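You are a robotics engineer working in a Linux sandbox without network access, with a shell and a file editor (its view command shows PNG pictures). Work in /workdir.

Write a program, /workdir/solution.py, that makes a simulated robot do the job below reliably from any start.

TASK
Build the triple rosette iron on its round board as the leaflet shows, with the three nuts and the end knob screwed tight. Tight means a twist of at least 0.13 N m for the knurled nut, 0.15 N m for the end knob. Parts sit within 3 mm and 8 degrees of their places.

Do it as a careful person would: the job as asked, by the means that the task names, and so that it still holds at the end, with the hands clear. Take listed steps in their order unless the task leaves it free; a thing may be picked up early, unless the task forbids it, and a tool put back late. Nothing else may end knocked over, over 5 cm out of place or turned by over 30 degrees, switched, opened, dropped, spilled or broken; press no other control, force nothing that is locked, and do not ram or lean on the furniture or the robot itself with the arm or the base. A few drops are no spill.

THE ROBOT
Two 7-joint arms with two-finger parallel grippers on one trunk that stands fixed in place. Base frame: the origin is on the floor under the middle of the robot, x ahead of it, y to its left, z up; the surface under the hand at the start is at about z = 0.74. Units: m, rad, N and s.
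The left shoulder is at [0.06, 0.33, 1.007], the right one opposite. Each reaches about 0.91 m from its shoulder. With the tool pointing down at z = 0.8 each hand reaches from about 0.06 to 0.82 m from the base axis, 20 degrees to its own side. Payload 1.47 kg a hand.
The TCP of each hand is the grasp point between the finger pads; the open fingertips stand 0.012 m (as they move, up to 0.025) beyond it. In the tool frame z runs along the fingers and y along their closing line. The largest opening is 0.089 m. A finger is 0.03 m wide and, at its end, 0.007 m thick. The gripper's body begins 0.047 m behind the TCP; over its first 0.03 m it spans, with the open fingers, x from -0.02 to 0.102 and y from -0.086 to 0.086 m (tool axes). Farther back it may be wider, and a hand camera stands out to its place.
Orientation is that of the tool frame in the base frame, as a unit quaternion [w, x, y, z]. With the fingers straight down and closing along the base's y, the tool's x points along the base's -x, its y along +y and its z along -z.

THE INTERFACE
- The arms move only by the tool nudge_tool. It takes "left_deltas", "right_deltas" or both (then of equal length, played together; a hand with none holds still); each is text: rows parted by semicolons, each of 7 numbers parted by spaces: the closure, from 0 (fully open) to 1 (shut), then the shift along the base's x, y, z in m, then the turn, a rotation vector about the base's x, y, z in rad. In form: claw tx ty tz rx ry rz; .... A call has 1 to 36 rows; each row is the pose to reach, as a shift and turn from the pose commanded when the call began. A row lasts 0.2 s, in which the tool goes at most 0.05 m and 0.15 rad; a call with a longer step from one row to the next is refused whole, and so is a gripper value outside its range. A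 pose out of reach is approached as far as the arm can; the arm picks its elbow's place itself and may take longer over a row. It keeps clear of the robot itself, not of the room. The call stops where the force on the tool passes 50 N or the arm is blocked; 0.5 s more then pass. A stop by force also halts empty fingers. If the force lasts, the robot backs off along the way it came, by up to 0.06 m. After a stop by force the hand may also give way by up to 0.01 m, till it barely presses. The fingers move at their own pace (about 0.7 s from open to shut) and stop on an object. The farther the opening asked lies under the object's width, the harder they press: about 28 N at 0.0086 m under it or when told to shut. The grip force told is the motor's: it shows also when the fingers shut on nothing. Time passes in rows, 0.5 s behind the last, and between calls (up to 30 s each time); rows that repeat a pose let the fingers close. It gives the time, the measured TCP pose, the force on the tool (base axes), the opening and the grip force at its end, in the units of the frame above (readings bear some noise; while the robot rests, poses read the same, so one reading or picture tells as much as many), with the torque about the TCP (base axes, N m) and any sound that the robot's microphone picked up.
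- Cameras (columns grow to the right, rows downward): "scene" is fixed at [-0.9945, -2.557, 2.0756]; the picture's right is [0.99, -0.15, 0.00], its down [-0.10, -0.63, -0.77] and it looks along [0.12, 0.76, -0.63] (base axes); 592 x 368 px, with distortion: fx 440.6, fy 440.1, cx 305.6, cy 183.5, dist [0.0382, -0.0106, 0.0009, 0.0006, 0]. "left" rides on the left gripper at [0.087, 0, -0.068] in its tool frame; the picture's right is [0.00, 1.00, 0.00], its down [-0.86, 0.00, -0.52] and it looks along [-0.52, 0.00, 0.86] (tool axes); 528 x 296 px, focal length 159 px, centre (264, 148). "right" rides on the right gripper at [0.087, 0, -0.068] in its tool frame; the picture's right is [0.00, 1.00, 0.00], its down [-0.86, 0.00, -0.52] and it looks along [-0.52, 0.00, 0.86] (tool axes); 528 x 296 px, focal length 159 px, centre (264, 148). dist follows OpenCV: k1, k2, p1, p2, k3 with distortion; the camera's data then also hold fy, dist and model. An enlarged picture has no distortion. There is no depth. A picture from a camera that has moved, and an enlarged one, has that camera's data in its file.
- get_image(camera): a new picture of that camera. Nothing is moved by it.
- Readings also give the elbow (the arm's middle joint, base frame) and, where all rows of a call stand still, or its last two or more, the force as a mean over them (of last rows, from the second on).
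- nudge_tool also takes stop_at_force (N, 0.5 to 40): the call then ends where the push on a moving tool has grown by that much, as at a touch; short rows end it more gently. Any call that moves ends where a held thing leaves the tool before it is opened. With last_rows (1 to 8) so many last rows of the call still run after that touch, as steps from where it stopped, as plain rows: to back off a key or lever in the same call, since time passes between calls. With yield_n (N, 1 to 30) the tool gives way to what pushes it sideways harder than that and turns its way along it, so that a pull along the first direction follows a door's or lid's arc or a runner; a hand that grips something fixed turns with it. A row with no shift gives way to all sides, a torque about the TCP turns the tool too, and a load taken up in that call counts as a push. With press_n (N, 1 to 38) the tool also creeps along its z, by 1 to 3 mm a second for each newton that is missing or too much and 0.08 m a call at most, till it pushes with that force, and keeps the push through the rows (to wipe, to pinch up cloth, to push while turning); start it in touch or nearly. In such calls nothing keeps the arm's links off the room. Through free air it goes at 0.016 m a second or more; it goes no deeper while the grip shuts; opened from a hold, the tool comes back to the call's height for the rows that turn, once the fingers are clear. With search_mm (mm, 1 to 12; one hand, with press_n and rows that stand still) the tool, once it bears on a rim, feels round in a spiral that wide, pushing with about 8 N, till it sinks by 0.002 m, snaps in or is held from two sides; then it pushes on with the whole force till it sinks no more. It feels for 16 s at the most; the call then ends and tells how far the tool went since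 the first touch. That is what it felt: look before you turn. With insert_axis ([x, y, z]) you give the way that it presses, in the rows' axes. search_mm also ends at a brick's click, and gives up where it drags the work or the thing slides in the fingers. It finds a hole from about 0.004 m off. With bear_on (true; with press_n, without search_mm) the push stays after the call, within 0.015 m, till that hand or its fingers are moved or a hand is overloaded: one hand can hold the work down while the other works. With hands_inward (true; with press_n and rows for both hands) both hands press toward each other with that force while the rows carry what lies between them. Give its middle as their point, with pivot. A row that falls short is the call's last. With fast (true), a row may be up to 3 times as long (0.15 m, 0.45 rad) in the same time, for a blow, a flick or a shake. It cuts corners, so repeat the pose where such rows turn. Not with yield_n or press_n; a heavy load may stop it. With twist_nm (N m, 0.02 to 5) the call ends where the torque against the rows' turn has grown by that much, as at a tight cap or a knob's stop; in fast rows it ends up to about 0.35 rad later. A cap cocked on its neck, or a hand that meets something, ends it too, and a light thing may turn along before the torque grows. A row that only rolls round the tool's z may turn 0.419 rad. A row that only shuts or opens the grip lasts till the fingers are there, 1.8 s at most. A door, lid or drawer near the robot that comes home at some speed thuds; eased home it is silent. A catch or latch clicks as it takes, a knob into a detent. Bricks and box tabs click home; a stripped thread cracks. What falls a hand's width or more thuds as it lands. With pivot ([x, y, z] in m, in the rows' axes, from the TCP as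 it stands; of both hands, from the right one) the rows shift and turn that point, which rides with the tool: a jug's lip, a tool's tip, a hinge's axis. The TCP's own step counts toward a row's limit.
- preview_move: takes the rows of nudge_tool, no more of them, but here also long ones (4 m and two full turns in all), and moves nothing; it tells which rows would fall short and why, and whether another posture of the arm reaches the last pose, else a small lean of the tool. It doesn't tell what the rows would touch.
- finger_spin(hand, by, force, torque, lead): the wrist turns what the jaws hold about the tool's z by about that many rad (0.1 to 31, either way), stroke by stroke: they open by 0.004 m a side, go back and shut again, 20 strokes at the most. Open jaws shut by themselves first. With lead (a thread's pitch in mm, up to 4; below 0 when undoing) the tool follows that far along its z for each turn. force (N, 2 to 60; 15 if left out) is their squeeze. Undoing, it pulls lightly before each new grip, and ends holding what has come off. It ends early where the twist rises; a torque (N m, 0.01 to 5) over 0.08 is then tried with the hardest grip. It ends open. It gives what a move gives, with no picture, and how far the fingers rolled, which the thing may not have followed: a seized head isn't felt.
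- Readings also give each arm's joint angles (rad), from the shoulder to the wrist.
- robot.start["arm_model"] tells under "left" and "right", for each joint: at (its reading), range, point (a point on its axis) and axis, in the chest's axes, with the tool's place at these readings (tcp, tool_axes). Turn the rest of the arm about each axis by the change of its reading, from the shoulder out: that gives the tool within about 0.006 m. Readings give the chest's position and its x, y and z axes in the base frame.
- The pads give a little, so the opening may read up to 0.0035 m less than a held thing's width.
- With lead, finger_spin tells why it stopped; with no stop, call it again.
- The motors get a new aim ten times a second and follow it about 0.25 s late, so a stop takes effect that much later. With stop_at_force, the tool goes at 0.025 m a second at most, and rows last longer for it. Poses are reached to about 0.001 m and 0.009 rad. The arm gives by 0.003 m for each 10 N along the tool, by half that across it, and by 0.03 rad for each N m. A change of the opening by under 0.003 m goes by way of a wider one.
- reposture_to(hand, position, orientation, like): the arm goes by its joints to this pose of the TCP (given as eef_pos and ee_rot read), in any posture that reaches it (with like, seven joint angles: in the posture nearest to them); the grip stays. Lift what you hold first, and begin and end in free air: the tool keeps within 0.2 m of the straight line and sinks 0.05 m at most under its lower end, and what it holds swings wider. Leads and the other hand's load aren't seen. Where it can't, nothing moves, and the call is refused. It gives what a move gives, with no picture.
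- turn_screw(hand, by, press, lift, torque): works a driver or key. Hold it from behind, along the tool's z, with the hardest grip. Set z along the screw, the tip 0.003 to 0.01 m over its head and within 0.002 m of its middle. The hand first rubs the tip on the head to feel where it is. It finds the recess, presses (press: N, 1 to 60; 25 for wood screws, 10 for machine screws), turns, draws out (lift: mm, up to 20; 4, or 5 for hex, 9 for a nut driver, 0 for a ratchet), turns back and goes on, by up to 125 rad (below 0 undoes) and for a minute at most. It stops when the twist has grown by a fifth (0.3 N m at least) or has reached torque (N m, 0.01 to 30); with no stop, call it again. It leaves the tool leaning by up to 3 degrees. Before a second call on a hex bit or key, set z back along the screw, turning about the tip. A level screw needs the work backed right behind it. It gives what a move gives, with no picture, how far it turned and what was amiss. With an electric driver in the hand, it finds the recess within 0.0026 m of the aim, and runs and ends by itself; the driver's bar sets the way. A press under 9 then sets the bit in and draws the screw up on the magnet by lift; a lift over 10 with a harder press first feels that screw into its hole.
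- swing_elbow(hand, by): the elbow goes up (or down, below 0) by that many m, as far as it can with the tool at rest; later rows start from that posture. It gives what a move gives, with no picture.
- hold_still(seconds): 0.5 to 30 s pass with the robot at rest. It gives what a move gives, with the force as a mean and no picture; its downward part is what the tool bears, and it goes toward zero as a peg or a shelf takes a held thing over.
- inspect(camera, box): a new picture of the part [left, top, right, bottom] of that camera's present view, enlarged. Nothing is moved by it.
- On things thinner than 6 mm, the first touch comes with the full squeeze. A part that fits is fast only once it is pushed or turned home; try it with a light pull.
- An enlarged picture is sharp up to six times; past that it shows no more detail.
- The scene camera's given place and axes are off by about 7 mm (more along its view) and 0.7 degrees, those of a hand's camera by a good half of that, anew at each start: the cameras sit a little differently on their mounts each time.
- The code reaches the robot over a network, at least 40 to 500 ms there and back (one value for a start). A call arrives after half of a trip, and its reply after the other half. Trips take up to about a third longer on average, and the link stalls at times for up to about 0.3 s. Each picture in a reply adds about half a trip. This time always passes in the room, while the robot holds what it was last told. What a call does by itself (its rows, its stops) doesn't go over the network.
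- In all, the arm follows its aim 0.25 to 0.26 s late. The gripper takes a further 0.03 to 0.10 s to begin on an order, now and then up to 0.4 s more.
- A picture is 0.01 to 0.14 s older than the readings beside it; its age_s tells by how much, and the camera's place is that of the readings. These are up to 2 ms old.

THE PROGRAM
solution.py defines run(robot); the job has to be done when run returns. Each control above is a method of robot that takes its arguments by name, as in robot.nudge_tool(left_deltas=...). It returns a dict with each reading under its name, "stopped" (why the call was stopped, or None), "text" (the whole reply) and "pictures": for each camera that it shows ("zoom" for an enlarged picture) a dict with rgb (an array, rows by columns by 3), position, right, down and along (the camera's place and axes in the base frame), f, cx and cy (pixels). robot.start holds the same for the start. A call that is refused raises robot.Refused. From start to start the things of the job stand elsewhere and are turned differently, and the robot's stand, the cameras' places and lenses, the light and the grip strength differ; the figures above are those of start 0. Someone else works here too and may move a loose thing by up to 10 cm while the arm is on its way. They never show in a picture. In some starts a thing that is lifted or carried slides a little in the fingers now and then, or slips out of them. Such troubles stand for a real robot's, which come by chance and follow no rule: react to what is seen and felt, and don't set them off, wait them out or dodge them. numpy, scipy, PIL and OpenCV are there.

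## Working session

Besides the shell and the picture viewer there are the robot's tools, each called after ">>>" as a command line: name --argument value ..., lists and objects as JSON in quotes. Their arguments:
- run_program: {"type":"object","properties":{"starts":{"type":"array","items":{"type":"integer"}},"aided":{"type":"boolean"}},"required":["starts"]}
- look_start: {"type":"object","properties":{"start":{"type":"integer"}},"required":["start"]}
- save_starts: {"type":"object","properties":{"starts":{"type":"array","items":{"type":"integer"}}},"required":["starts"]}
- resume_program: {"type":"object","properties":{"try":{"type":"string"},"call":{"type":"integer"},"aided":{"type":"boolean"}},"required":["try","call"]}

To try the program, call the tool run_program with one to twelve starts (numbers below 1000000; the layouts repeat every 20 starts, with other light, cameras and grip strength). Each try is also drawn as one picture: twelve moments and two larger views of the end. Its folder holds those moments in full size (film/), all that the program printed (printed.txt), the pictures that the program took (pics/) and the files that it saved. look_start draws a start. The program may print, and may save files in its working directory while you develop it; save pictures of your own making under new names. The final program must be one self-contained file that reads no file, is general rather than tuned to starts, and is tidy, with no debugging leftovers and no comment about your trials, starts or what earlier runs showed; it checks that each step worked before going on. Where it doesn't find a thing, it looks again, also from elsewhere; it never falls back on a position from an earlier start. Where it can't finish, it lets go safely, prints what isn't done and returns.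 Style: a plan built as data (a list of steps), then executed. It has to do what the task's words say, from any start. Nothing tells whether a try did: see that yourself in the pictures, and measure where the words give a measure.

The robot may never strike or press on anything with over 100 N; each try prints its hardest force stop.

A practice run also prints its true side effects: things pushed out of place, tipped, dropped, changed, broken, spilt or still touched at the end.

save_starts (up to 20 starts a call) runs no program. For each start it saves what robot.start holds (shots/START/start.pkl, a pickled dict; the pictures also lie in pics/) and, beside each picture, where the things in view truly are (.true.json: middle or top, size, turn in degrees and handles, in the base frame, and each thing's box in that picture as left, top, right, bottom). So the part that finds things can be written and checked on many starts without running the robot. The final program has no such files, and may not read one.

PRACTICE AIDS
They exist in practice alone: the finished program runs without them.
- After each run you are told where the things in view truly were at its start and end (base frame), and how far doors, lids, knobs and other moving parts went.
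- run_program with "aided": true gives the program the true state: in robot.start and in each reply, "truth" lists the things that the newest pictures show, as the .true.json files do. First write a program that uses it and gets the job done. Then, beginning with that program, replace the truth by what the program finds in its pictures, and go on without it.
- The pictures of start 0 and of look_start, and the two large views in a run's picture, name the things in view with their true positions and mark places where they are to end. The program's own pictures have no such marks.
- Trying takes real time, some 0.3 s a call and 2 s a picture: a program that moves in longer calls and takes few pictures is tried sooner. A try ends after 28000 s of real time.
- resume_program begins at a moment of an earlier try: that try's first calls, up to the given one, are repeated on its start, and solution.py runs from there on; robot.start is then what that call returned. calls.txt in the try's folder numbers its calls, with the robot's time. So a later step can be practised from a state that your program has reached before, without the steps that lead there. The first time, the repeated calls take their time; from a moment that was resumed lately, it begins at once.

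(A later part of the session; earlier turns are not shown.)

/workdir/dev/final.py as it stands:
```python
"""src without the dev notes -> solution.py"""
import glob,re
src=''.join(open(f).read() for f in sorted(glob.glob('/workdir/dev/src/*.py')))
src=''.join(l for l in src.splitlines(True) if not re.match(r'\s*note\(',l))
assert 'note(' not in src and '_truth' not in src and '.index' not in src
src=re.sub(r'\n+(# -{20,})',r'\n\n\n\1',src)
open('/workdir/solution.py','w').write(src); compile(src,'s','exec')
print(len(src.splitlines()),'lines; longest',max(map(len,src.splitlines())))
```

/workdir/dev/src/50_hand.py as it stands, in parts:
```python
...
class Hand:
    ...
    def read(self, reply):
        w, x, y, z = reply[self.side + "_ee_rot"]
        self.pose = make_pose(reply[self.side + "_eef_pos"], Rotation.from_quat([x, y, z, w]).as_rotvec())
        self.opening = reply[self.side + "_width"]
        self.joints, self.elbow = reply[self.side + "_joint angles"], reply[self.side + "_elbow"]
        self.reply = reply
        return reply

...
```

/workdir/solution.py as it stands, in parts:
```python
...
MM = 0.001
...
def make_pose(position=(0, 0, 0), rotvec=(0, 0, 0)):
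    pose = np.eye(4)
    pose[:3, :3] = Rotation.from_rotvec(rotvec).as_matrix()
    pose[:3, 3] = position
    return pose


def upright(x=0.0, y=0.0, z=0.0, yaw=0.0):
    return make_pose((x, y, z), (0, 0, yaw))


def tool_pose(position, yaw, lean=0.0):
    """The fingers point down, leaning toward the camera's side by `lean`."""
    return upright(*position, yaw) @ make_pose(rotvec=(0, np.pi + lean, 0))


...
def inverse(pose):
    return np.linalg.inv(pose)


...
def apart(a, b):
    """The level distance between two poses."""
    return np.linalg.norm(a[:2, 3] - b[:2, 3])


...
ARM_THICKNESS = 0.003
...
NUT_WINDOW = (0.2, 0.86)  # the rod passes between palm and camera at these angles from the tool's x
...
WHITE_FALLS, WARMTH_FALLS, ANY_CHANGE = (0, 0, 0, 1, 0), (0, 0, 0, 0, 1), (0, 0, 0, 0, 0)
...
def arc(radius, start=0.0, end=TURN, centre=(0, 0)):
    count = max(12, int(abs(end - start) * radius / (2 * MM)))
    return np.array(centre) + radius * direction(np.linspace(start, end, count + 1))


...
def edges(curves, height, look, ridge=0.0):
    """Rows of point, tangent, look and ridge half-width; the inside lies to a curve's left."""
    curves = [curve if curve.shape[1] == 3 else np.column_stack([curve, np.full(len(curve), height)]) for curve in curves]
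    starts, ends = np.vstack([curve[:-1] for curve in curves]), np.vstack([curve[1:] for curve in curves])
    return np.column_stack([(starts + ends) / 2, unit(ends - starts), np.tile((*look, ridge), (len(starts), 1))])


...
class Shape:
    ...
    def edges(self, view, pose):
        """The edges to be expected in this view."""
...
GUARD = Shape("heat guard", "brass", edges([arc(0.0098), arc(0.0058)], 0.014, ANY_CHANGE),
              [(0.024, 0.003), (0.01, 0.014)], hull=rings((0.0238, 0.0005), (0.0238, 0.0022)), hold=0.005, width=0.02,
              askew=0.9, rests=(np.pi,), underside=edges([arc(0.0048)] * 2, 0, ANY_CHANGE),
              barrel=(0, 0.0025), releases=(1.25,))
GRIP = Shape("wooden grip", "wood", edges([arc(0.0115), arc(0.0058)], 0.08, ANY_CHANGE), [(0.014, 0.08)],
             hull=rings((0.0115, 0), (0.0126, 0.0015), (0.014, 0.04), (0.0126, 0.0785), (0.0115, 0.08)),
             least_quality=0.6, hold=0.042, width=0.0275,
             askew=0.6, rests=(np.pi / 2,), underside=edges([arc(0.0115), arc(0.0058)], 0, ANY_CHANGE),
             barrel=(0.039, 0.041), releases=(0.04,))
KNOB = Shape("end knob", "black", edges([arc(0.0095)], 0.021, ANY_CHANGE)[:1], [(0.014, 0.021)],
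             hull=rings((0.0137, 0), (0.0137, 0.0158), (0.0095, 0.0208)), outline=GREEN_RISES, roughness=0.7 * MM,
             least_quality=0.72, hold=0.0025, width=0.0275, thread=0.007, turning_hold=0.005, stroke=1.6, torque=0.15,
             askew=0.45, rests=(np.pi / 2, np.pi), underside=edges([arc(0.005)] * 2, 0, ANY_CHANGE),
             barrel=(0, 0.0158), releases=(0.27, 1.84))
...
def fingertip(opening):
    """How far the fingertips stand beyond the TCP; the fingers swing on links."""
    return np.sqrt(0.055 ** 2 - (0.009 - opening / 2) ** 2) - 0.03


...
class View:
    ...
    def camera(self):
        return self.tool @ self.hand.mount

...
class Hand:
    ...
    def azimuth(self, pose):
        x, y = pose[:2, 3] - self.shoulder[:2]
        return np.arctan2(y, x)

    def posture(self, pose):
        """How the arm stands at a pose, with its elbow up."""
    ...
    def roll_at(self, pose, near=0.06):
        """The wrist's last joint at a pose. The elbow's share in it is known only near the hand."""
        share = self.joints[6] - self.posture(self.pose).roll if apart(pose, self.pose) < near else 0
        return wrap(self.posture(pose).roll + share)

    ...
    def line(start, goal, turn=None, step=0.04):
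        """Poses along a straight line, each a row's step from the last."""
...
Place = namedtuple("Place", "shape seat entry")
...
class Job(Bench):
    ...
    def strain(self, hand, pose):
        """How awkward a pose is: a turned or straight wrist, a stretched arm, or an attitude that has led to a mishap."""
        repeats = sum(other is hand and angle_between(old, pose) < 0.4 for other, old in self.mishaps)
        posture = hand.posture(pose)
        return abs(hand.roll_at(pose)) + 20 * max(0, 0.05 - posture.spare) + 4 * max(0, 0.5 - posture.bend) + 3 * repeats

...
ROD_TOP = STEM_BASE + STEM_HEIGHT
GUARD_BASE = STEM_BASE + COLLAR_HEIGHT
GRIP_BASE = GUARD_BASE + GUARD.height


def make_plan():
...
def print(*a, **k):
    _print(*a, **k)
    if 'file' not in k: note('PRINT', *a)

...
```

```bash
cd /workdir/dev; python final.py; awk 'length>124{print FILENAME":"FNR": "length}' ../solution.py; python - <<'E'
import ast,re,collections
s=open('/workdir/solution.py').read()
t=ast.parse(s)
names=collections.Counter(re.findall(r'[A-Za-z_]\w*',s))
defs=set()
for n in ast.walk(t):
    if isinstance(n,(ast.FunctionDef,ast.ClassDef)): defs.add(n.name)
    elif isinstance(n,ast.Name) and isinstance(n.ctx,ast.Store): defs.add(n.id)
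    elif isinstance(n,ast.Attribute) and isinstance(n.ctx,ast.Store): defs.add(n.attr)
    elif isinstance(n,ast.alias): defs.add((n.asname or n.name))
    elif isinstance(n,ast.arg): defs.add(n.arg)
print([d for d in defs if names[d]<2])
# unused locals
for f in ast.walk(t):
    if isinstance(f,ast.FunctionDef):
        st={n.id for n in ast.walk(f) if isinstance(n,ast.Name) and isinstance(n.ctx,ast.Store)}|{a.arg for a in f.args.args}
        ld={n.id for n in ast.walk(f) if isinstance(n,ast.Name) and isinstance(n.ctx,ast.Load)}
        u=st-ld-{'_','self'}
        if u: print(f.name,u)
E
(timeout 300 python mock.py 0 0 0 | tail -5); cat src/50_hand.py src/55_strokes.py
```

```text
1927 lines; longest 130
../solution.py:276: 128
../solution.py:550: 130
../solution.py:799: 130
../solution.py:1023: 125
../solution.py:1254: 126
../solution.py:1503: 129
../solution.py:1568: 126
['__post_init__', 'run']
0 ok heal flol clol ster nutl nutr nutl hear.55 wool endr | roll 2.70 reach 0.028 bend 0.32 (np.float64(0.0115), np.float64(0.022), "tighten the clover mould's nut", array([ 0.554, -0.031,  0.86 ])) cpu 19 

# ------------------------------------------------------------------ the hands

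ARM_UNDERSIDE = filled([((-0.05, 0.05), (-0.05, 0.05), (-0.05, -0.05))], [0.0125] * 3)
UP = np.array([0, 0, 1.0])
LEAST_BEND = 0.3  # a straighter wrist makes the arm swing round
# The wrist's place, the forearm's direction, how much farther the arm could stretch, and its last two joints.
Posture = namedtuple("Posture", "wrist forearm spare bend roll")


def thinned(path, step):
    """The path after its first pose, without the poses that a row of this length can pass over."""
    kept = path[:1]
    for pose, following in zip(path[1:], path[2:]):
        ahead, aside = following[:3, 3] - kept[-1][:3, 3], pose[:3, 3] - kept[-1][:3, 3]
        straight = np.linalg.norm(np.cross(unit(ahead), aside)) < 2 * MM
        if not straight or np.linalg.norm(ahead) > step or angle_between(kept[-1], following) > 0.14:
            kept.append(pose)
    return kept[1:] + path[-1:]


class Hand:
    """One arm with its gripper and camera."""

    def __init__(self, robot, side):
        self.robot, self.side = robot, side
        self.mount, self.gains = NOMINAL_MOUNT.copy(), colour_gains(robot.start["pictures"][side])
        self.closure = 0.0
        self.held, self.inside, self.width = None, np.eye(4), 0.0
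        self.read(robot.start)
        model = robot.start["arm_model"][side]
        joints = np.array(model["point"])
        self.shoulder = joints[1] + robot.start["chest position"]
        self.outward = np.sign(self.shoulder[1])
        self.upper_arm, self.forearm = np.linalg.norm(joints[[3, 4]] - joints[[1, 3]], axis=1)
        self.droop = np.arccos(abs(unit(joints[4] - joints[3]) @ model["axis"][4]))
        wrist = np.array(model["tcp"]) - joints[5]
        self.hand_length = wrist @ model["tool_axes"][2]
        self.wrist_offset = np.sqrt(wrist @ wrist - self.hand_length ** 2)
        self.roll_sign = -np.sign(np.dot(model["axis"][6], model["tool_axes"][2]))
        self.roll_limit = model["range"][6][1]

    def read(self, reply):
        w, x, y, z = reply[self.side + "_ee_rot"]
        self.pose = make_pose(reply[self.side + "_eef_pos"], Rotation.from_quat([x, y, z, w]).as_rotvec())
        self.opening = reply[self.side + "_width"]
        self.joints, self.elbow = reply[self.side + "_joint angles"], reply[self.side + "_elbow"]
        self.reply = reply
        return reply

    # -- what the arm can reach

    def azimuth(self, pose):
        x, y = pose[:2, 3] - self.shoulder[:2]
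        return np.arctan2(y, x)

    def posture(self, pose):
        """How the arm stands at a pose, with its elbow up."""
        axis = pose[:3, 2]
        wrist = back = pose[:3, 3] - self.hand_length * axis
        for _ in range(3):
            away = wrist - self.shoulder
            distance, level = np.linalg.norm(away), unit(away * (1, 1, 0))
            cosine = (self.forearm ** 2 + distance ** 2 - self.upper_arm ** 2) / (2 * self.forearm * distance)
            dip = np.arccos(min(1, cosine)) + self.droop - np.arcsin(away[2] / distance)
            forearm = np.cos(dip) * level - np.sin(dip) * UP
            side = -np.sign(axis @ (np.sin(dip) * level + np.cos(dip) * UP))
            offset = side * unit(forearm - (forearm @ axis) * axis)
            wrist = back - self.wrist_offset * offset
        spare = self.upper_arm + self.forearm - np.linalg.norm(wrist - self.shoulder)
        roll = self.roll_sign * np.arctan2(offset @ pose[:3, 1], offset @ pose[:3, 0])
        return Posture(wrist, forearm, spare, side * np.arccos(forearm @ axis), roll)

    def roll_at(self, pose, near=0.06):
        """The wrist's last joint at a pose. The elbow's share in it is known only near the hand."""
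        share = self.joints[6] - self.posture(self.pose).roll if apart(pose, self.pose) < near else 0
        return wrap(self.posture(pose).roll + share)

    def reaches(self, pose, spare_roll=0.6):
        posture = self.posture(pose)
        clear_of_trunk = posture.wrist[0] > 0.22 or self.outward * posture.wrist[1] > 0.15
        return (0.012 < posture.spare < 0.45 and posture.bend > LEAST_BEND and clear_of_trunk
                and abs(self.roll_at(pose)) < self.roll_limit - spare_roll)

    def wound_up(self):
        """Whether the arm has strayed into a posture from which it does not get everywhere."""
        swing, lift, twist, _, forearm_roll, bend, _ = self.joints
        flipped = bend < -0.1 and self.posture(self.pose).bend > 0
        swung = abs(swing) > (1.6 if lift < 0 and not self.held else 2.9)
        sunk = self.elbow[2] < self.shoulder[2] - 0.02
        return flipped or swung or sunk or abs(twist) > 2.9 or abs(forearm_roll) > 2.4

    def unbent(self, pose):
        """The pose, leaning no more than keeps the wrist bent."""
        while pose[2, 0] > 0.05 and self.posture(pose).bend < LEAST_BEND:
            pose = pose @ make_pose(rotvec=(0, -0.05, 0))
        return pose

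    def eased(self, pose):
        """The pose, turned away from the end of the wrist's roll."""
        roll = self.roll_at(pose)
        return turned(pose, self.roll_sign * (np.clip(roll, -2.4, 2.4) - roll))

    def drawn_in(self, pose):
        """The pose, moved toward the shoulder as far as the arm needs."""
        for _ in range(40):
            if self.posture(pose).spare > 0.008:
                break
            pose = shifted(pose, *-0.006 * direction(self.azimuth(pose)))
        return pose

    def yaw_change(self, goal):
        """The turn to the goal's yaw, the way round that the wrist allows."""
        about = self.roll_sign * (self.roll_at(goal, np.inf) - self.joints[6]) + self.azimuth(goal) - self.azimuth(self.pose)
        return about + wrap(yaw_of(goal) - yaw_of(self.pose) - about)

    def points(self, pose, opening):
        """Points that fill the hand at this pose, and line the arm behind it."""
        posture = self.posture(pose)
        arm = [posture.wrist - back * posture.forearm + ARM_UNDERSIDE for back in (0, 0.09, 0.18)]
        return np.vstack([apply(pose, gripper_points(round(opening, 3))), *arm])

    def points_with_load(self, pose):
        points = [self.points(pose, self.opening)]
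        if self.held:
            shape = self.held.shape
            lowest = min(0, 0.018 - shape.slack)
            base = [(*share * point, lowest) for point in arc(shape.radius)[::4] for share in (0.4, 0.7, 1)]
            points.append(apply(pose @ self.inside, base))
        return np.vstack(points)

    # -- moving

    def command(self, control, **arguments):
        """Call one of the robot's controls; a part that leaves the fingers is noticed."""
        try:
            self.read(control(**arguments))
        except self.robot.Refused as refusal:
            raise Trouble(f"the {self.side} hand's move was refused: {refusal}") from refusal
        if self.held and not self.grips(0.004 if self.reply["stopped"] else 0.0065):
            part, self.held = self.held, None
            part.pose, part.seat = self.pose @ self.inside, None
            note("LOST", part.shape.name, part.pose[:3, 3], self.opening, self.reply["stopped"])
            raise Moved(part)
        return self.reply

    def send(self, rows, **options):
        """Play rows of (shift, turn) or (shift, turn, closure)."""
        text = "; ".join(" ".join(f"{value:.5f}" for value in (*(row[2:] or [self.closure]), *row[0], *row[1]))
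                         for row in rows)
        return self.command(self.robot.nudge_tool, **{self.side + "_deltas": text}, **options)

    def raise_elbow(self):
        with contextlib.suppress(Trouble):
            self.command(self.robot.swing_elbow, hand=self.side, by=0.3)

    def reposture(self, goal):
        """Go by the joints to a goal ahead of the shoulder, with the elbow up, if the robot finds a way."""
        x, y, z, w = Rotation.from_matrix(goal[:3, :3]).as_quat().tolist()
        with contextlib.suppress(Trouble):
            self.command(self.robot.reposture_to, hand=self.side, position=goal[:3, 3].tolist(),
                         orientation=[w, x, y, z], like=[0, 0, 0, 1.8, 0, 1.3, 0])

    def grips(self, play=0.004):
        return abs(self.opening - self.width) < min(play, 0.7 * self.width)

    @staticmethod
    def line(start, goal, turn=None, step=0.04):
        """Poses along a straight line, each a row's step from the last."""
        if turn is None:
            turn = wrap(yaw_of(goal) - yaw_of(start))
        shift, rest = goal[:3, 3] - start[:3, 3], rotvec_between(turned(start, turn), goal)
        rest = upright(yaw=-turn)[:3, :3] @ rest
        count = int(max(np.linalg.norm(shift) / step, np.hypot(turn, np.linalg.norm(rest)) / 0.135)) + 1
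        poses = []
        for share in np.arange(1, count + 1) / count:
            pose = upright(yaw=turn * share) @ make_pose(rotvec=rest * share) @ start
            pose[:3, 3] = start[:3, 3] + shift * share
            poses.append(pose)
        return poses

    def follow(self, path, rest=3, **options):
        """Go through the poses and rest at the last; tells whether a force stopped the hand."""
        path, aim = list(path) + [path[-1]] * rest, self.pose
        while path:
            count = 1
            while count < min(36, len(path)) and angle_between(aim, path[count]) < 2.9:
                count += 1
            reply = self.send([(pose[:3, 3] - aim[:3, 3], rotvec_between(aim, pose)) for pose in path[:count]],
                              **options)
            if reply["stopped"]:
                note("stopped", reply["stopped"][:150])
                return True
            if "out of reach" in reply["text"]:
                aim, path = self.pose, self.remainder(path, count)
            else:
                aim, path = path[count - 1], path[count:]
        return False

    def remainder(self, path, count):
        """What is left of a path, when the hand has come only close to one of its first poses."""
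        for done in range(count, 0, -1):
            pose = path[done - 1]
            if np.linalg.norm((pose - self.pose)[:3, 3]) < 0.01 and angle_between(pose, self.pose) < 0.06:
                return path[done:] and self.line(self.pose, path[done]) + path[done + 1:]
        raise Trouble(f"the {self.side} hand falls short")

    def go(self, path, **options):
        if self.follow(path, **options):
            raise Trouble(f"the {self.side} hand was stopped on its way: {self.reply['stopped']}")

    def move(self, goal):
        self.go(self.line(self.pose, goal))

    def settle(self, goal):
        """Go to the goal and take out what the arm misses it by."""
        for _ in range(5):
            self.move(goal)
            if apart(self.pose, goal) < 0.4 * MM and angle_between(self.pose, goal) < 0.008:
                break

    def feel(self, goal, force):
        """Go slowly toward the goal until a touch; tells whether there was one."""
        return self.follow(self.line(self.pose, goal, step=0.004), rest=2, stop_at_force=force)

    def lower(self, depth, force):
        return self.feel(shifted(self.pose, z=-depth), force)

    def set_opening(self, opening, rest=2):
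        self.closure = float(np.clip(1 - opening / FULL_OPENING, 0, 1))
        self.send([(np.zeros(3), np.zeros(3))] * (1 + rest))

    def release(self):
        self.held = None
        self.set_opening(self.width + 0.012, rest=3)

    # -- looking

    def look(self, points):
        """An enlarged picture that holds these points."""
        whole = self.robot.start["pictures"][self.side]
        local = apply(inverse(self.pose @ self.mount), points)
        pixels = np.array([whole["cx"], whole["cy"]]) + whole["f"] * local[:, :2] / np.maximum(local[:, 2:], 0.02)
        low, high = pixels.min(0).clip(0, PICTURE_SIZE), pixels.max(0).clip(0, PICTURE_SIZE)
        size = PICTURE_SIZE * np.clip(((high - low) / PICTURE_SIZE).max(), 1 / 6, 1)
        corner = np.clip((low + high - size) / 2, 0, PICTURE_SIZE - size)
        box = [int(round(value)) for value in (*corner, *(corner + size))]
        return View(self.robot.inspect(camera=self.side, box=box)["pictures"]["zoom"], self)


# ------------------------------------------------------------------ screwing

def sweep(start, end, pace, depth, closure):
    """Stations (angle, depth, closure) of one sweep of the wrist; the last one is at rest."""
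    angles = np.linspace(start, end, int(np.ceil(abs(end - start) / pace)) + 1)
    return [(angle, depth, closure) for angle in (*angles[1:], end)]


class Strokes:
    """Turns a nut or knob as fingers do: shut, turn, open, turn back. A tightening stroke begins at `home`."""

    def __init__(self, hand, home, shape):
        self.hand, self.home = hand, home
        self.span, self.opening = shape.stroke, shape.width + 0.009
        self.apart = 1 - self.opening / FULL_OPENING

    def play(self, angle, stations, **options):
        """From this angle on, go through the stations and end with open fingers; tells whether the twist stopped it."""
        hand = self.hand
        hand.move(turned(self.home, -angle))
        rows = [((0, 0, -depth), (0, 0, -angle), closure) for angle, depth, closure in stations]
        stopped = hand.send(rows, **options)["stopped"]
        note("play", len(stations), options, hand.pose[:3, 3], wrap(yaw_of(self.home) - yaw_of(hand.pose)), hand.reply[hand.side + "_torque"][2], hand.opening, hand.reply[hand.side + "_grip_force"], (stopped or "")[:18], _truth_of(hand))
        if stopped:
            hand.set_opening(self.opening, rest=1)
        return bool(stopped)

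    def catch_thread(self):
        """Give the part, still held as it was set on, its first stroke, and let go."""
        hand, axis = self.hand, self.hand.pose @ self.hand.inside
        angles = np.linspace(0, self.span, int(self.span / 0.12) + 2)
        hand.go([shifted(turned(hand.pose, -angle, axis), z=-0.002) for angle in angles])
        hand.held = None
        hand.set_opening(self.opening)

    def run_down(self, angle):
        """Quick strokes, through this angle at most."""
        forth = [(0, 0, 1), *sweep(0, self.span, 0.41, 0, 1), (self.span, 0, self.apart)]
        back = sweep(self.span, 0, 0.41, 0, self.apart)
        left = int(angle / self.span)
        while left > 0:
            count = min(left, (36 + len(back)) // len(forth + back))
            left -= count
            if self.play(0, (forth + back) * (count - 1) + forth, twist_nm=0.13):
                break

    def turn_lightly(self, angle):
        """Turn by this angle, either way, without bearing down."""
        self.play(max(0, -angle), [(0, 0, 1), *sweep(0, angle, 0.1, 0, 1), (angle, 0, self.apart)])

    def turn_bearing(self, twist, depth, pace):
        """One stroke that bears down, aiming `depth` too low; tells whether it met the twist."""
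        return self.play(0, [(0, 0, 1), (0, depth, 1), (0, depth, 1), *sweep(0, self.span, pace, depth, 1),
                             (self.span, 0, 1), (self.span, 0, 1), (self.span, 0, self.apart)], twist_nm=twist)
```

```bash
cd /workdir/dev; awk 'length>120{print FNR": "$0}' ../solution.py
```

```text
164:     curves = [curve if curve.shape[1] == 3 else np.column_stack([curve, np.full(len(curve), height)]) for curve in curves]
276:     underside = [edges(wall, 0, WHITE_FALLS, 0.0008), edges(spokes, 0.002, WHITE_FALLS, 0.0008), edges(hub, 0.002, WHITE_FALLS)]
300:              [(*reach * direction(k * TURN / 3), 0.01, ARM_THICKNESS) for k in range(3) for reach in (0.02, 0.037, 0.054)]
306:             hold=0.0025, width=0.0225, thread=0.0068, turning_hold=0.007, stroke=NUT_WINDOW[1] - NUT_WINDOW[0], torque=0.13,
307:             askew=0.45, rests=(0.85, np.pi / 2, np.pi), underside=edges([arc(0.0066)] * 3 + [arc(0.004)], 0, ANY_CHANGE),
533:             strength = ndimage.gaussian_filter1d(strength ** 2 / (strength ** 2 + 0.01), max(1, share * span / 6), axis=1)
549:     corners = np.array([view.point_at(PICTURE_SIZE * share, height)[:2] for share in itertools.product((0, 1), repeat=2)])
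550:     low, high = (np.clip(bound, view.camera[:2, 3] - 0.5, view.camera[:2, 3] + 0.5) for bound in (corners.min(0), corners.max(0)))
649:         return view.warm & (view.hue < 0.55) & (green < 0.72 * red) & (~on_board | (yellower < -0.1) | (blue < 0.28 * red))
793:         return all(apart(pose, part.pose) > (0.03 if part.shape is shape else 0.75 * max(shape.radius, part.shape.radius))
797:         """Give the missing parts their best sightings of that share of the usual quality, where no other part stands."""
799:             found = [(quality, pose, view) for view in views for quality, pose in sightings(view, shape, self.table, self.vacant)]
830:         """If a lost part shows about this point with that share of its usual quality, note how it lies; gives the share."""
838:         pose = upright(*(pose @ pivot)[:3, 3], yaw) @ make_pose(rotvec=(0, tilt, 0)) @ upright(yaw=spin) @ inverse(pivot)
852:         """Whatever hides the table in every view is taken as tall, save a black flat lid and a leaflet that leans back."""
1023:         about = self.roll_sign * (self.roll_at(goal, np.inf) - self.joints[6]) + self.azimuth(goal) - self.azimuth(self.pose)
1254:         path = [hand.drawn_in(pose) for start, end in zip(corners, corners[1:]) for pose in hand.line(start, end, step=0.025)]
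1436:         """How a part lies off its seat, or off a place that far above it, in the seat's frame; None if it is not there."""
1503:             grip = tool_pose((0, 0, before), yaw, lean) @ upright(aside[depth.argmax()], 0, depth.max() - fingertip(shape.width))
1530:         """How awkward a pose is: a turned or straight wrist, a stretched arm, or an attitude that has led to a mishap."""
1533:         return abs(hand.roll_at(pose)) + 20 * max(0, 0.05 - posture.spare) + 4 * max(0, 0.5 - posture.bend) + 3 * repeats
1568:                 options.append((grip.cost + max(self.strain(hand, pose) for pose in poses) + 3 * crossing, hand, grip, poses))
1914:         Step("screw the end knob tight on the rod", Job.screw, [Place(KNOB, upright(z=GRIP_BASE + GRIP.height), ROD_TOP)]),
```

```bash
cd /workdir/dev; for r in 160,166 270,312 528,553 643,652; do sed -n ${r}p ../solution.py; echo ...; done
```

```text
def edges(curves, height, look, ridge=0.0):
    """Rows of point, tangent, look and ridge half-width; the inside lies to a curve's left."""
    curves = [curve if curve.shape[1] == 3 else np.column_stack([curve, np.full(len(curve), height)]) for curve in curves]
    starts, ends = np.vstack([curve[:-1] for curve in curves]), np.vstack([curve[1:] for curve in curves])
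    return np.column_stack([(starts + ends) / 2, unit(ends - starts), np.tile((*look, ridge), (len(starts), 1))])
...


def mould(name, wall, spokes, period):
    rim, hub = edges(wall + spokes, RIM_HEIGHT, WHITE_FALLS, 0.0008), [arc(0.0064)]
    stud = [(0.0064, HUB_HEIGHT), (0.003, STUD_HEIGHT)]
    cells = [(*0.75 * point, 0.25 * np.linalg.norm(point) + MM, RIM_HEIGHT) for point in rim[::4, :2]]
    underside = [edges(wall, 0, WHITE_FALLS, 0.0008), edges(spokes, 0.002, WHITE_FALLS, 0.0008), edges(hub, 0.002, WHITE_FALLS)]
    return Shape(name, "steel", rim, [(0.03, RIM_HEIGHT)] + stud, cells + [(0, 0, *size) for size in stud], period,
                 core=0.0015, hold=0.026, width=0.006, askew=0.95, rests=(np.pi,), underside=np.vstack(underside),
                 crown=edges(hub, HUB_HEIGHT, WHITE_FALLS), barrel=(0, RIM_HEIGHT), releases=(0.95,))


OUTLINES = [heart(), petals(6, 0.018, 0.01), petals(4, 0.01555, 0.0124)]
HEART = mould("heart mould", *OUTLINES[0], TURN)
FLOWER = mould("flower mould", *OUTLINES[1], TURN / 6)
CLOVER = mould("clover mould", *OUTLINES[2], TURN / 4)
MOULDS = [HEART, FLOWER, CLOVER]

SEATS = [upright(yaw=k * TURN / 3) @ upright(SEAT_RADIUS, 0, BOARD_TOP) for k in range(3)]
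MARKS = [edges_at(edges(wall, 0, RED_RISES), seat) for (wall, _), seat in zip(OUTLINES, SEATS)]
PEGS = [[(0.0218, 0), (0.0138, 0.031), (0.0138, -0.031), (-0.0176, 0.017), (-0.0176, -0.017)],
        0.0273 * direction(np.radians([60, 180, 300])), 0.0239 * direction(np.radians([75, 165, 255, 345]))]
BOARD = Shape("board", "beech", np.vstack(MARKS), [(BOARD_RADIUS, PEG_TOP)],
              [(*apply(seat, (*peg, 0))[:2], 0.004, PEG_TOP) for pegs, seat in zip(PEGS, SEATS) for peg in pegs]
              + [(0, 0, BOARD_RADIUS, BOARD_TOP)], TURN, core=0.085, least_quality=0.45)

ARM_SIDES = [segment((0.014, -0.008), (0.058, -0.008)), segment((0.062, -0.004), (0.062, 0.004)),
             segment((0.058, 0.008), (0.014, 0.008))]
STEM = Shape("stem", "steel", edges(all_round(ARM_SIDES, 3), ARM_THICKNESS, WHITE_FALLS),
             [(0.063, 0.01), (0.008, STEM_HEIGHT)],
             [(*reach * direction(k * TURN / 3), 0.01, ARM_THICKNESS) for k in range(3) for reach in (0.02, 0.037, 0.054)]
             + [(0, 0, 0.006, top) for top in np.linspace(0.024, STEM_HEIGHT, 5)],
             TURN / 3, core=0.006, least_quality=0.7, hold=0.11, width=0.008,
             askew=0.9, underside=edges(all_round(ARM_SIDES, 3), 0, ANY_CHANGE))
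NUT = Shape("nut", "brass", edges([arc(0.01115), arc(0.0042)], 0.0147, ANY_CHANGE), [(0.0115, 0.015)],
            hull=rings((0.0066, 0), (0.01125, 0.0052), (0.01125, 0.0145)), roughness=0.5 * MM,
            hold=0.0025, width=0.0225, thread=0.0068, turning_hold=0.007, stroke=NUT_WINDOW[1] - NUT_WINDOW[0], torque=0.13,
            askew=0.45, rests=(0.85, np.pi / 2, np.pi), underside=edges([arc(0.0066)] * 3 + [arc(0.004)], 0, ANY_CHANGE),
            barrel=(0.0052, 0.0145), releases=(0.27, 1.12, 1.84))
GUARD = Shape("heat guard", "brass", edges([arc(0.0098), arc(0.0058)], 0.014, ANY_CHANGE),
              [(0.024, 0.003), (0.01, 0.014)], hull=rings((0.0238, 0.0005), (0.0238, 0.0022)), hold=0.005, width=0.02,
              askew=0.9, rests=(np.pi,), underside=edges([arc(0.0048)] * 2, 0, ANY_CHANGE),
              barrel=(0, 0.0025), releases=(1.25,))
...
    span = scale * (np.linalg.norm(spread[:3]) + np.linalg.norm(spread[3:]) * shape.radius)
    for share in (1, 0.5, 0.25, 0.12):
        trials, merit = np.vstack([np.zeros(6), PROBES * spread * share]), 0
        for view in views:
            *profiled, offsets, strength = edge_profiles(view, expected(view, change), min(70, share * span + 2))
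            strength = ndimage.gaussian_filter1d(strength ** 2 / (strength ** 2 + 0.01), max(1, share * span / 6), axis=1)
            slopes = jacobian(misfit_of(change, [(view, *profiled, None)]), change)[1]
            index = np.rint(2 * (trials @ slopes.T - offsets[0])).astype(int).clip(0, len(offsets) - 1)
            merit += strength[np.arange(len(strength)), index].sum(1)
        change = change + trials[merit.argmax()]
    for reach in (3, 2, 1.5, 1.5):
        matches = [(view, *match_edges(view, expected(view, change), reach * tolerance)) for view in views]
        misfit, weights = misfit_of(change, matches), np.concatenate([match[4] for match in matches])
        change = solve(misfit, change, spread / firmness, weights / tolerance ** 2, reach * tolerance / 2)
    return posed(change), float(np.mean(weights * (np.abs(misfit(change)) < 1.2 * tolerance)))


# ------------------------------------------------------------------ finding

def from_above(view, image, height, pitch):
    """The picture as it lies on a level plane: the values, which of them are seen, and the grid's corner."""
    corners = np.array([view.point_at(PICTURE_SIZE * share, height)[:2] for share in itertools.product((0, 1), repeat=2)])
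    low, high = (np.clip(bound, view.camera[:2, 3] - 0.5, view.camera[:2, 3] + 0.5) for bound in (corners.min(0), corners.max(0)))
    x, y = np.meshgrid(*(np.arange(a - 0.04, b + 0.04, pitch) for a, b in zip(low, high)))
    pixels = view.project(np.dstack([x, y, np.full_like(x, height)]))
    return view.sample(image, pixels), view.shows(pixels), low - 0.04
...
        return np.tanh(5 * (fine - coarse)).clip(0) * (green < 1.25 * red + 4) * np.clip(7 * blue / (red + 1) - 4, 0, 1)
    if material == "black":
        return view.dark & (red - blue < 15)
    on_board = view.warm & (view.covered([board], 0.004) > 0)
    yellower = view.hue - np.median(view.hue[on_board]) if on_board.any() else view.hue
    if material == "wood":
        return view.warm & (view.hue < 0.55) & (green < 0.72 * red) & (~on_board | (yellower < -0.1) | (blue < 0.28 * red))
    deep = (view.hue > 0.55) & (blue < 0.2 * red) & (red > 30)
    pale = (green > 0.72 * red) & (blue < 0.7 * red) & (red > 70) & (~on_board | (yellower > 0.07))
    glaring = on_board & (view.glare[..., 0] > 0.5) & (blue > 0.45 * red)
...
```

```bash
cd /workdir/dev; cp ../solution.py /tmp/before.py; python - <<'E'
import glob
pairs=[
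('''    curves = [curve if curve.shape[1] == 3 else np.column_stack([curve, np.full(len(curve), height)]) for curve in curves]''',
'''    curves = [curve if curve.shape[1] == 3 else np.column_stack([curve, np.full(len(curve), height)])
              for curve in curves]'''),
('''edges(spokes, 0.002, WHITE_FALLS, 0.0008), edges(hub, 0.002, WHITE_FALLS)]''',
'''edges(spokes, 0.002, WHITE_FALLS, 0.0008),
                 edges(hub, 0.002, WHITE_FALLS)]'''),
('''0.01, ARM_THICKNESS) for k in range(3) for reach''','''0.01, ARM_THICKNESS)
              for k in range(3) for reach'''),
('''roughness=0.5 * MM,
            hold=0.0025, width=0.0225, thread=0.0068, turning_hold=0.007, stroke=NUT_WINDOW[1] - NUT_WINDOW[0], torque=0.13,
            askew=0.45, rests=(0.85, np.pi / 2, np.pi), underside=edges([arc(0.0066)] * 3 + [arc(0.004)], 0, ANY_CHANGE),
            barrel=(0.0052, 0.0145), releases=(0.27, 1.12, 1.84))''',
'''roughness=0.5 * MM, torque=0.13,
            hold=0.0025, width=0.0225, thread=0.0068, turning_hold=0.007, stroke=NUT_WINDOW[1] - NUT_WINDOW[0],
            underside=edges([arc(0.0066)] * 3 + [arc(0.004)], 0, ANY_CHANGE),
            askew=0.45, rests=(0.85, np.pi / 2, np.pi), barrel=(0.0052, 0.0145), releases=(0.27, 1.12, 1.84))'''),
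('''            strength = ndimage.gaussian_filter1d(strength ** 2 / (strength ** 2 + 0.01), max(1, share * span / 6), axis=1)''',
'''            strength = ndimage.gaussian_filter1d(strength ** 2 / (strength ** 2 + 0.01),
                                                 max(1, share * span / 6), axis=1)'''),
('''height)[:2] for share in itertools.product((0, 1), repeat=2)])''','''height)[:2]
                        for share in itertools.product((0, 1), repeat=2)])'''),
('''view.camera[:2, 3] + 0.5) for bound in''','''view.camera[:2, 3] + 0.5)
                 for bound in'''),
('''        return all(apart(pose, part.pose) > (0.03 if part.shape is shape else 0.75 * max(shape.radius, part.shape.radius))
                   for part''','''        return all(apart(pose, part.pose)
                   > (0.03 if part.shape is shape else 0.75 * max(shape.radius, part.shape.radius))
                   for part'''),
('''"""Give the missing parts their best sightings of that share of the usual quality, where no other part stands."""''',
'''"""Give the missing parts their best sightings with that share of the usual quality, on vacant places."""'''),
('''for view in views for quality, pose in sightings''','''for view in views
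                     for quality, pose in sightings'''),
('''"""If a lost part shows about this point with that share of its usual quality, note how it lies; gives the share."""''',
'''"""Note how a lost part lies, if it shows here with that share of its usual quality; gives its share."""'''),
('''        pose = upright(*(pose @ pivot)[:3, 3], yaw) @ make_pose(rotvec=(0, tilt, 0)) @ upright(yaw=spin) @ inverse(pivot)''',
'''        pose = (upright(*(pose @ pivot)[:3, 3], yaw) @ make_pose(rotvec=(0, tilt, 0))
                @ upright(yaw=spin) @ inverse(pivot))'''),
('''"""Whatever hides the table in every view is taken as tall, save a black flat lid and a leaflet that leans back."""''',
'''"""What hides the table in every view is taken as tall, save a flat black lid and a leaning leaflet."""'''),
('''        about = self.roll_sign * (self.roll_at(goal, np.inf) - self.joints[6]) + self.azimuth(goal) - self.azimuth(self.pose)''',
'''        about = (self.roll_sign * (self.roll_at(goal, np.inf) - self.joints[6])
                 + self.azimuth(goal) - self.azimuth(self.pose))'''),
('''zip(corners, corners[1:]) for pose in hand.line(start, end, step=0.025)]''','''zip(corners, corners[1:])
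                for pose in hand.line(start, end, step=0.025)]'''),
('''"""How a part lies off its seat, or off a place that far above it, in the seat's frame; None if it is not there."""''',
'''"""A part's pose in the frame of its seat, or of a place that far above it; None if it is not there."""'''),
('''            grip = tool_pose((0, 0, before), yaw, lean) @ upright(aside[depth.argmax()], 0, depth.max() - fingertip(shape.width))''',
'''            grip = (tool_pose((0, 0, before), yaw, lean)
                    @ upright(aside[depth.argmax()], 0, depth.max() - fingertip(shape.width)))'''),
('''"""How awkward a pose is: a turned or straight wrist, a stretched arm, or an attitude that has led to a mishap."""''',
'''"""How awkward a pose is: a turned or straight wrist, a stretched arm, or the attitude of a mishap."""'''),
('''        return abs(hand.roll_at(pose)) + 20 * max(0, 0.05 - posture.spare) + 4 * max(0, 0.5 - posture.bend) + 3 * repeats''',
'''        return (abs(hand.roll_at(pose)) + 20 * max(0, 0.05 - posture.spare)
                + 4 * max(0, 0.5 - posture.bend) + 3 * repeats)'''),
('''                options.append((grip.cost + max(self.strain(hand, pose) for pose in poses) + 3 * crossing, hand, grip, poses))''',
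'''                strain = max(self.strain(hand, pose) for pose in poses)
                options.append((grip.cost + strain + 3 * crossing, hand, grip, poses))'''),
('''[Place(KNOB, upright(z=GRIP_BASE + GRIP.height), ROD_TOP)]''','''[Place(KNOB, upright(z=KNOB_BASE), ROD_TOP)]'''),
('''GRIP_BASE = GUARD_BASE + GUARD.height
''','''GRIP_BASE = GUARD_BASE + GUARD.height
KNOB_BASE = GRIP_BASE + GRIP.height
'''),
]
F={f:open(f).read() for f in glob.glob('src/*.py')}
for a,b in pairs:
    fs=[f for f in F if a in F[f]]
    assert len(fs)==1 and F[fs[0]].count(a)==1,a
    F[fs[0]]=F[fs[0]].replace(a,b)
for f in F: open(f,'w').write(F[f])
E
python final.py; python - <<'E'
import ast,difflib
a,b=[ast.unparse(ast.parse(open(f).read())).splitlines() for f in('/tmp/before.py','/workdir/solution.py')]
for l in difflib.unified_diff(a,b,n=0,lineterm=''):
    if not l.startswith('@@'): print(l[:150])
E
timeout 300 python mock.py 0 0 3 | tail -2; cp -r src src_bak13; cp ../solution.py solution_039.py
```

```text
1942 lines; longest 123
--- 
+++ 
-NUT = Shape('nut', 'brass', edges([arc(0.01115), arc(0.0042)], 0.0147, ANY_CHANGE), [(0.0115, 0.015)], hull=rings((0.0066, 0), (0.01125, 0.0052), (0.
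+NUT = Shape('nut', 'brass', edges([arc(0.01115), arc(0.0042)], 0.0147, ANY_CHANGE), [(0.0115, 0.015)], hull=rings((0.0066, 0), (0.01125, 0.0052), (0.
-        """Give the missing parts their best sightings of that share of the usual quality, where no other part stands."""
+        """Give the missing parts their best sightings with that share of the usual quality, on vacant places."""
-        """If a lost part shows about this point with that share of its usual quality, note how it lies; gives the share."""
+        """Note how a lost part lies, if it shows here with that share of its usual quality; gives its share."""
-        """Whatever hides the table in every view is taken as tall, save a black flat lid and a leaflet that leans back."""
+        """What hides the table in every view is taken as tall, save a flat black lid and a leaning leaflet."""
-        """How a part lies off its seat, or off a place that far above it, in the seat's frame; None if it is not there."""
+        """A part's pose in the frame of its seat, or of a place that far above it; None if it is not there."""
-        """How awkward a pose is: a turned or straight wrist, a stretched arm, or an attitude that has led to a mishap."""
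+        """How awkward a pose is: a turned or straight wrist, a stretched arm, or the attitude of a mishap."""
-                options.append((grip.cost + max((self.strain(hand, pose) for pose in poses)) + 3 * crossing, hand, grip, poses))
+                strain = max((self.strain(hand, pose) for pose in poses))
+                options.append((grip.cost + strain + 3 * crossing, hand, grip, poses))
+KNOB_BASE = GRIP_BASE + GRIP.height
-    return plan + [Step('slide the heat guard down the rod', Job.fit, [Place(GUARD, upright(z=GUARD_BASE), ROD_TOP)]), Step('slide the wooden grip do
+    return plan + [Step('slide the heat guard down the rod', Job.fit, [Place(GUARD, upright(z=GUARD_BASE), ROD_TOP)]), Step('slide the wooden grip do
3 ok heal flol clol.3 ster nutl nutr nutl heal.55 woor endr.3 > endl | roll 2.27 reach 0.018 bend 0.39 (np.float64(0.0115), np.float64(0.022), "tighten the clover mould's nut", array([0.619, 0.029, 0.86 ])) cpu 42 
```

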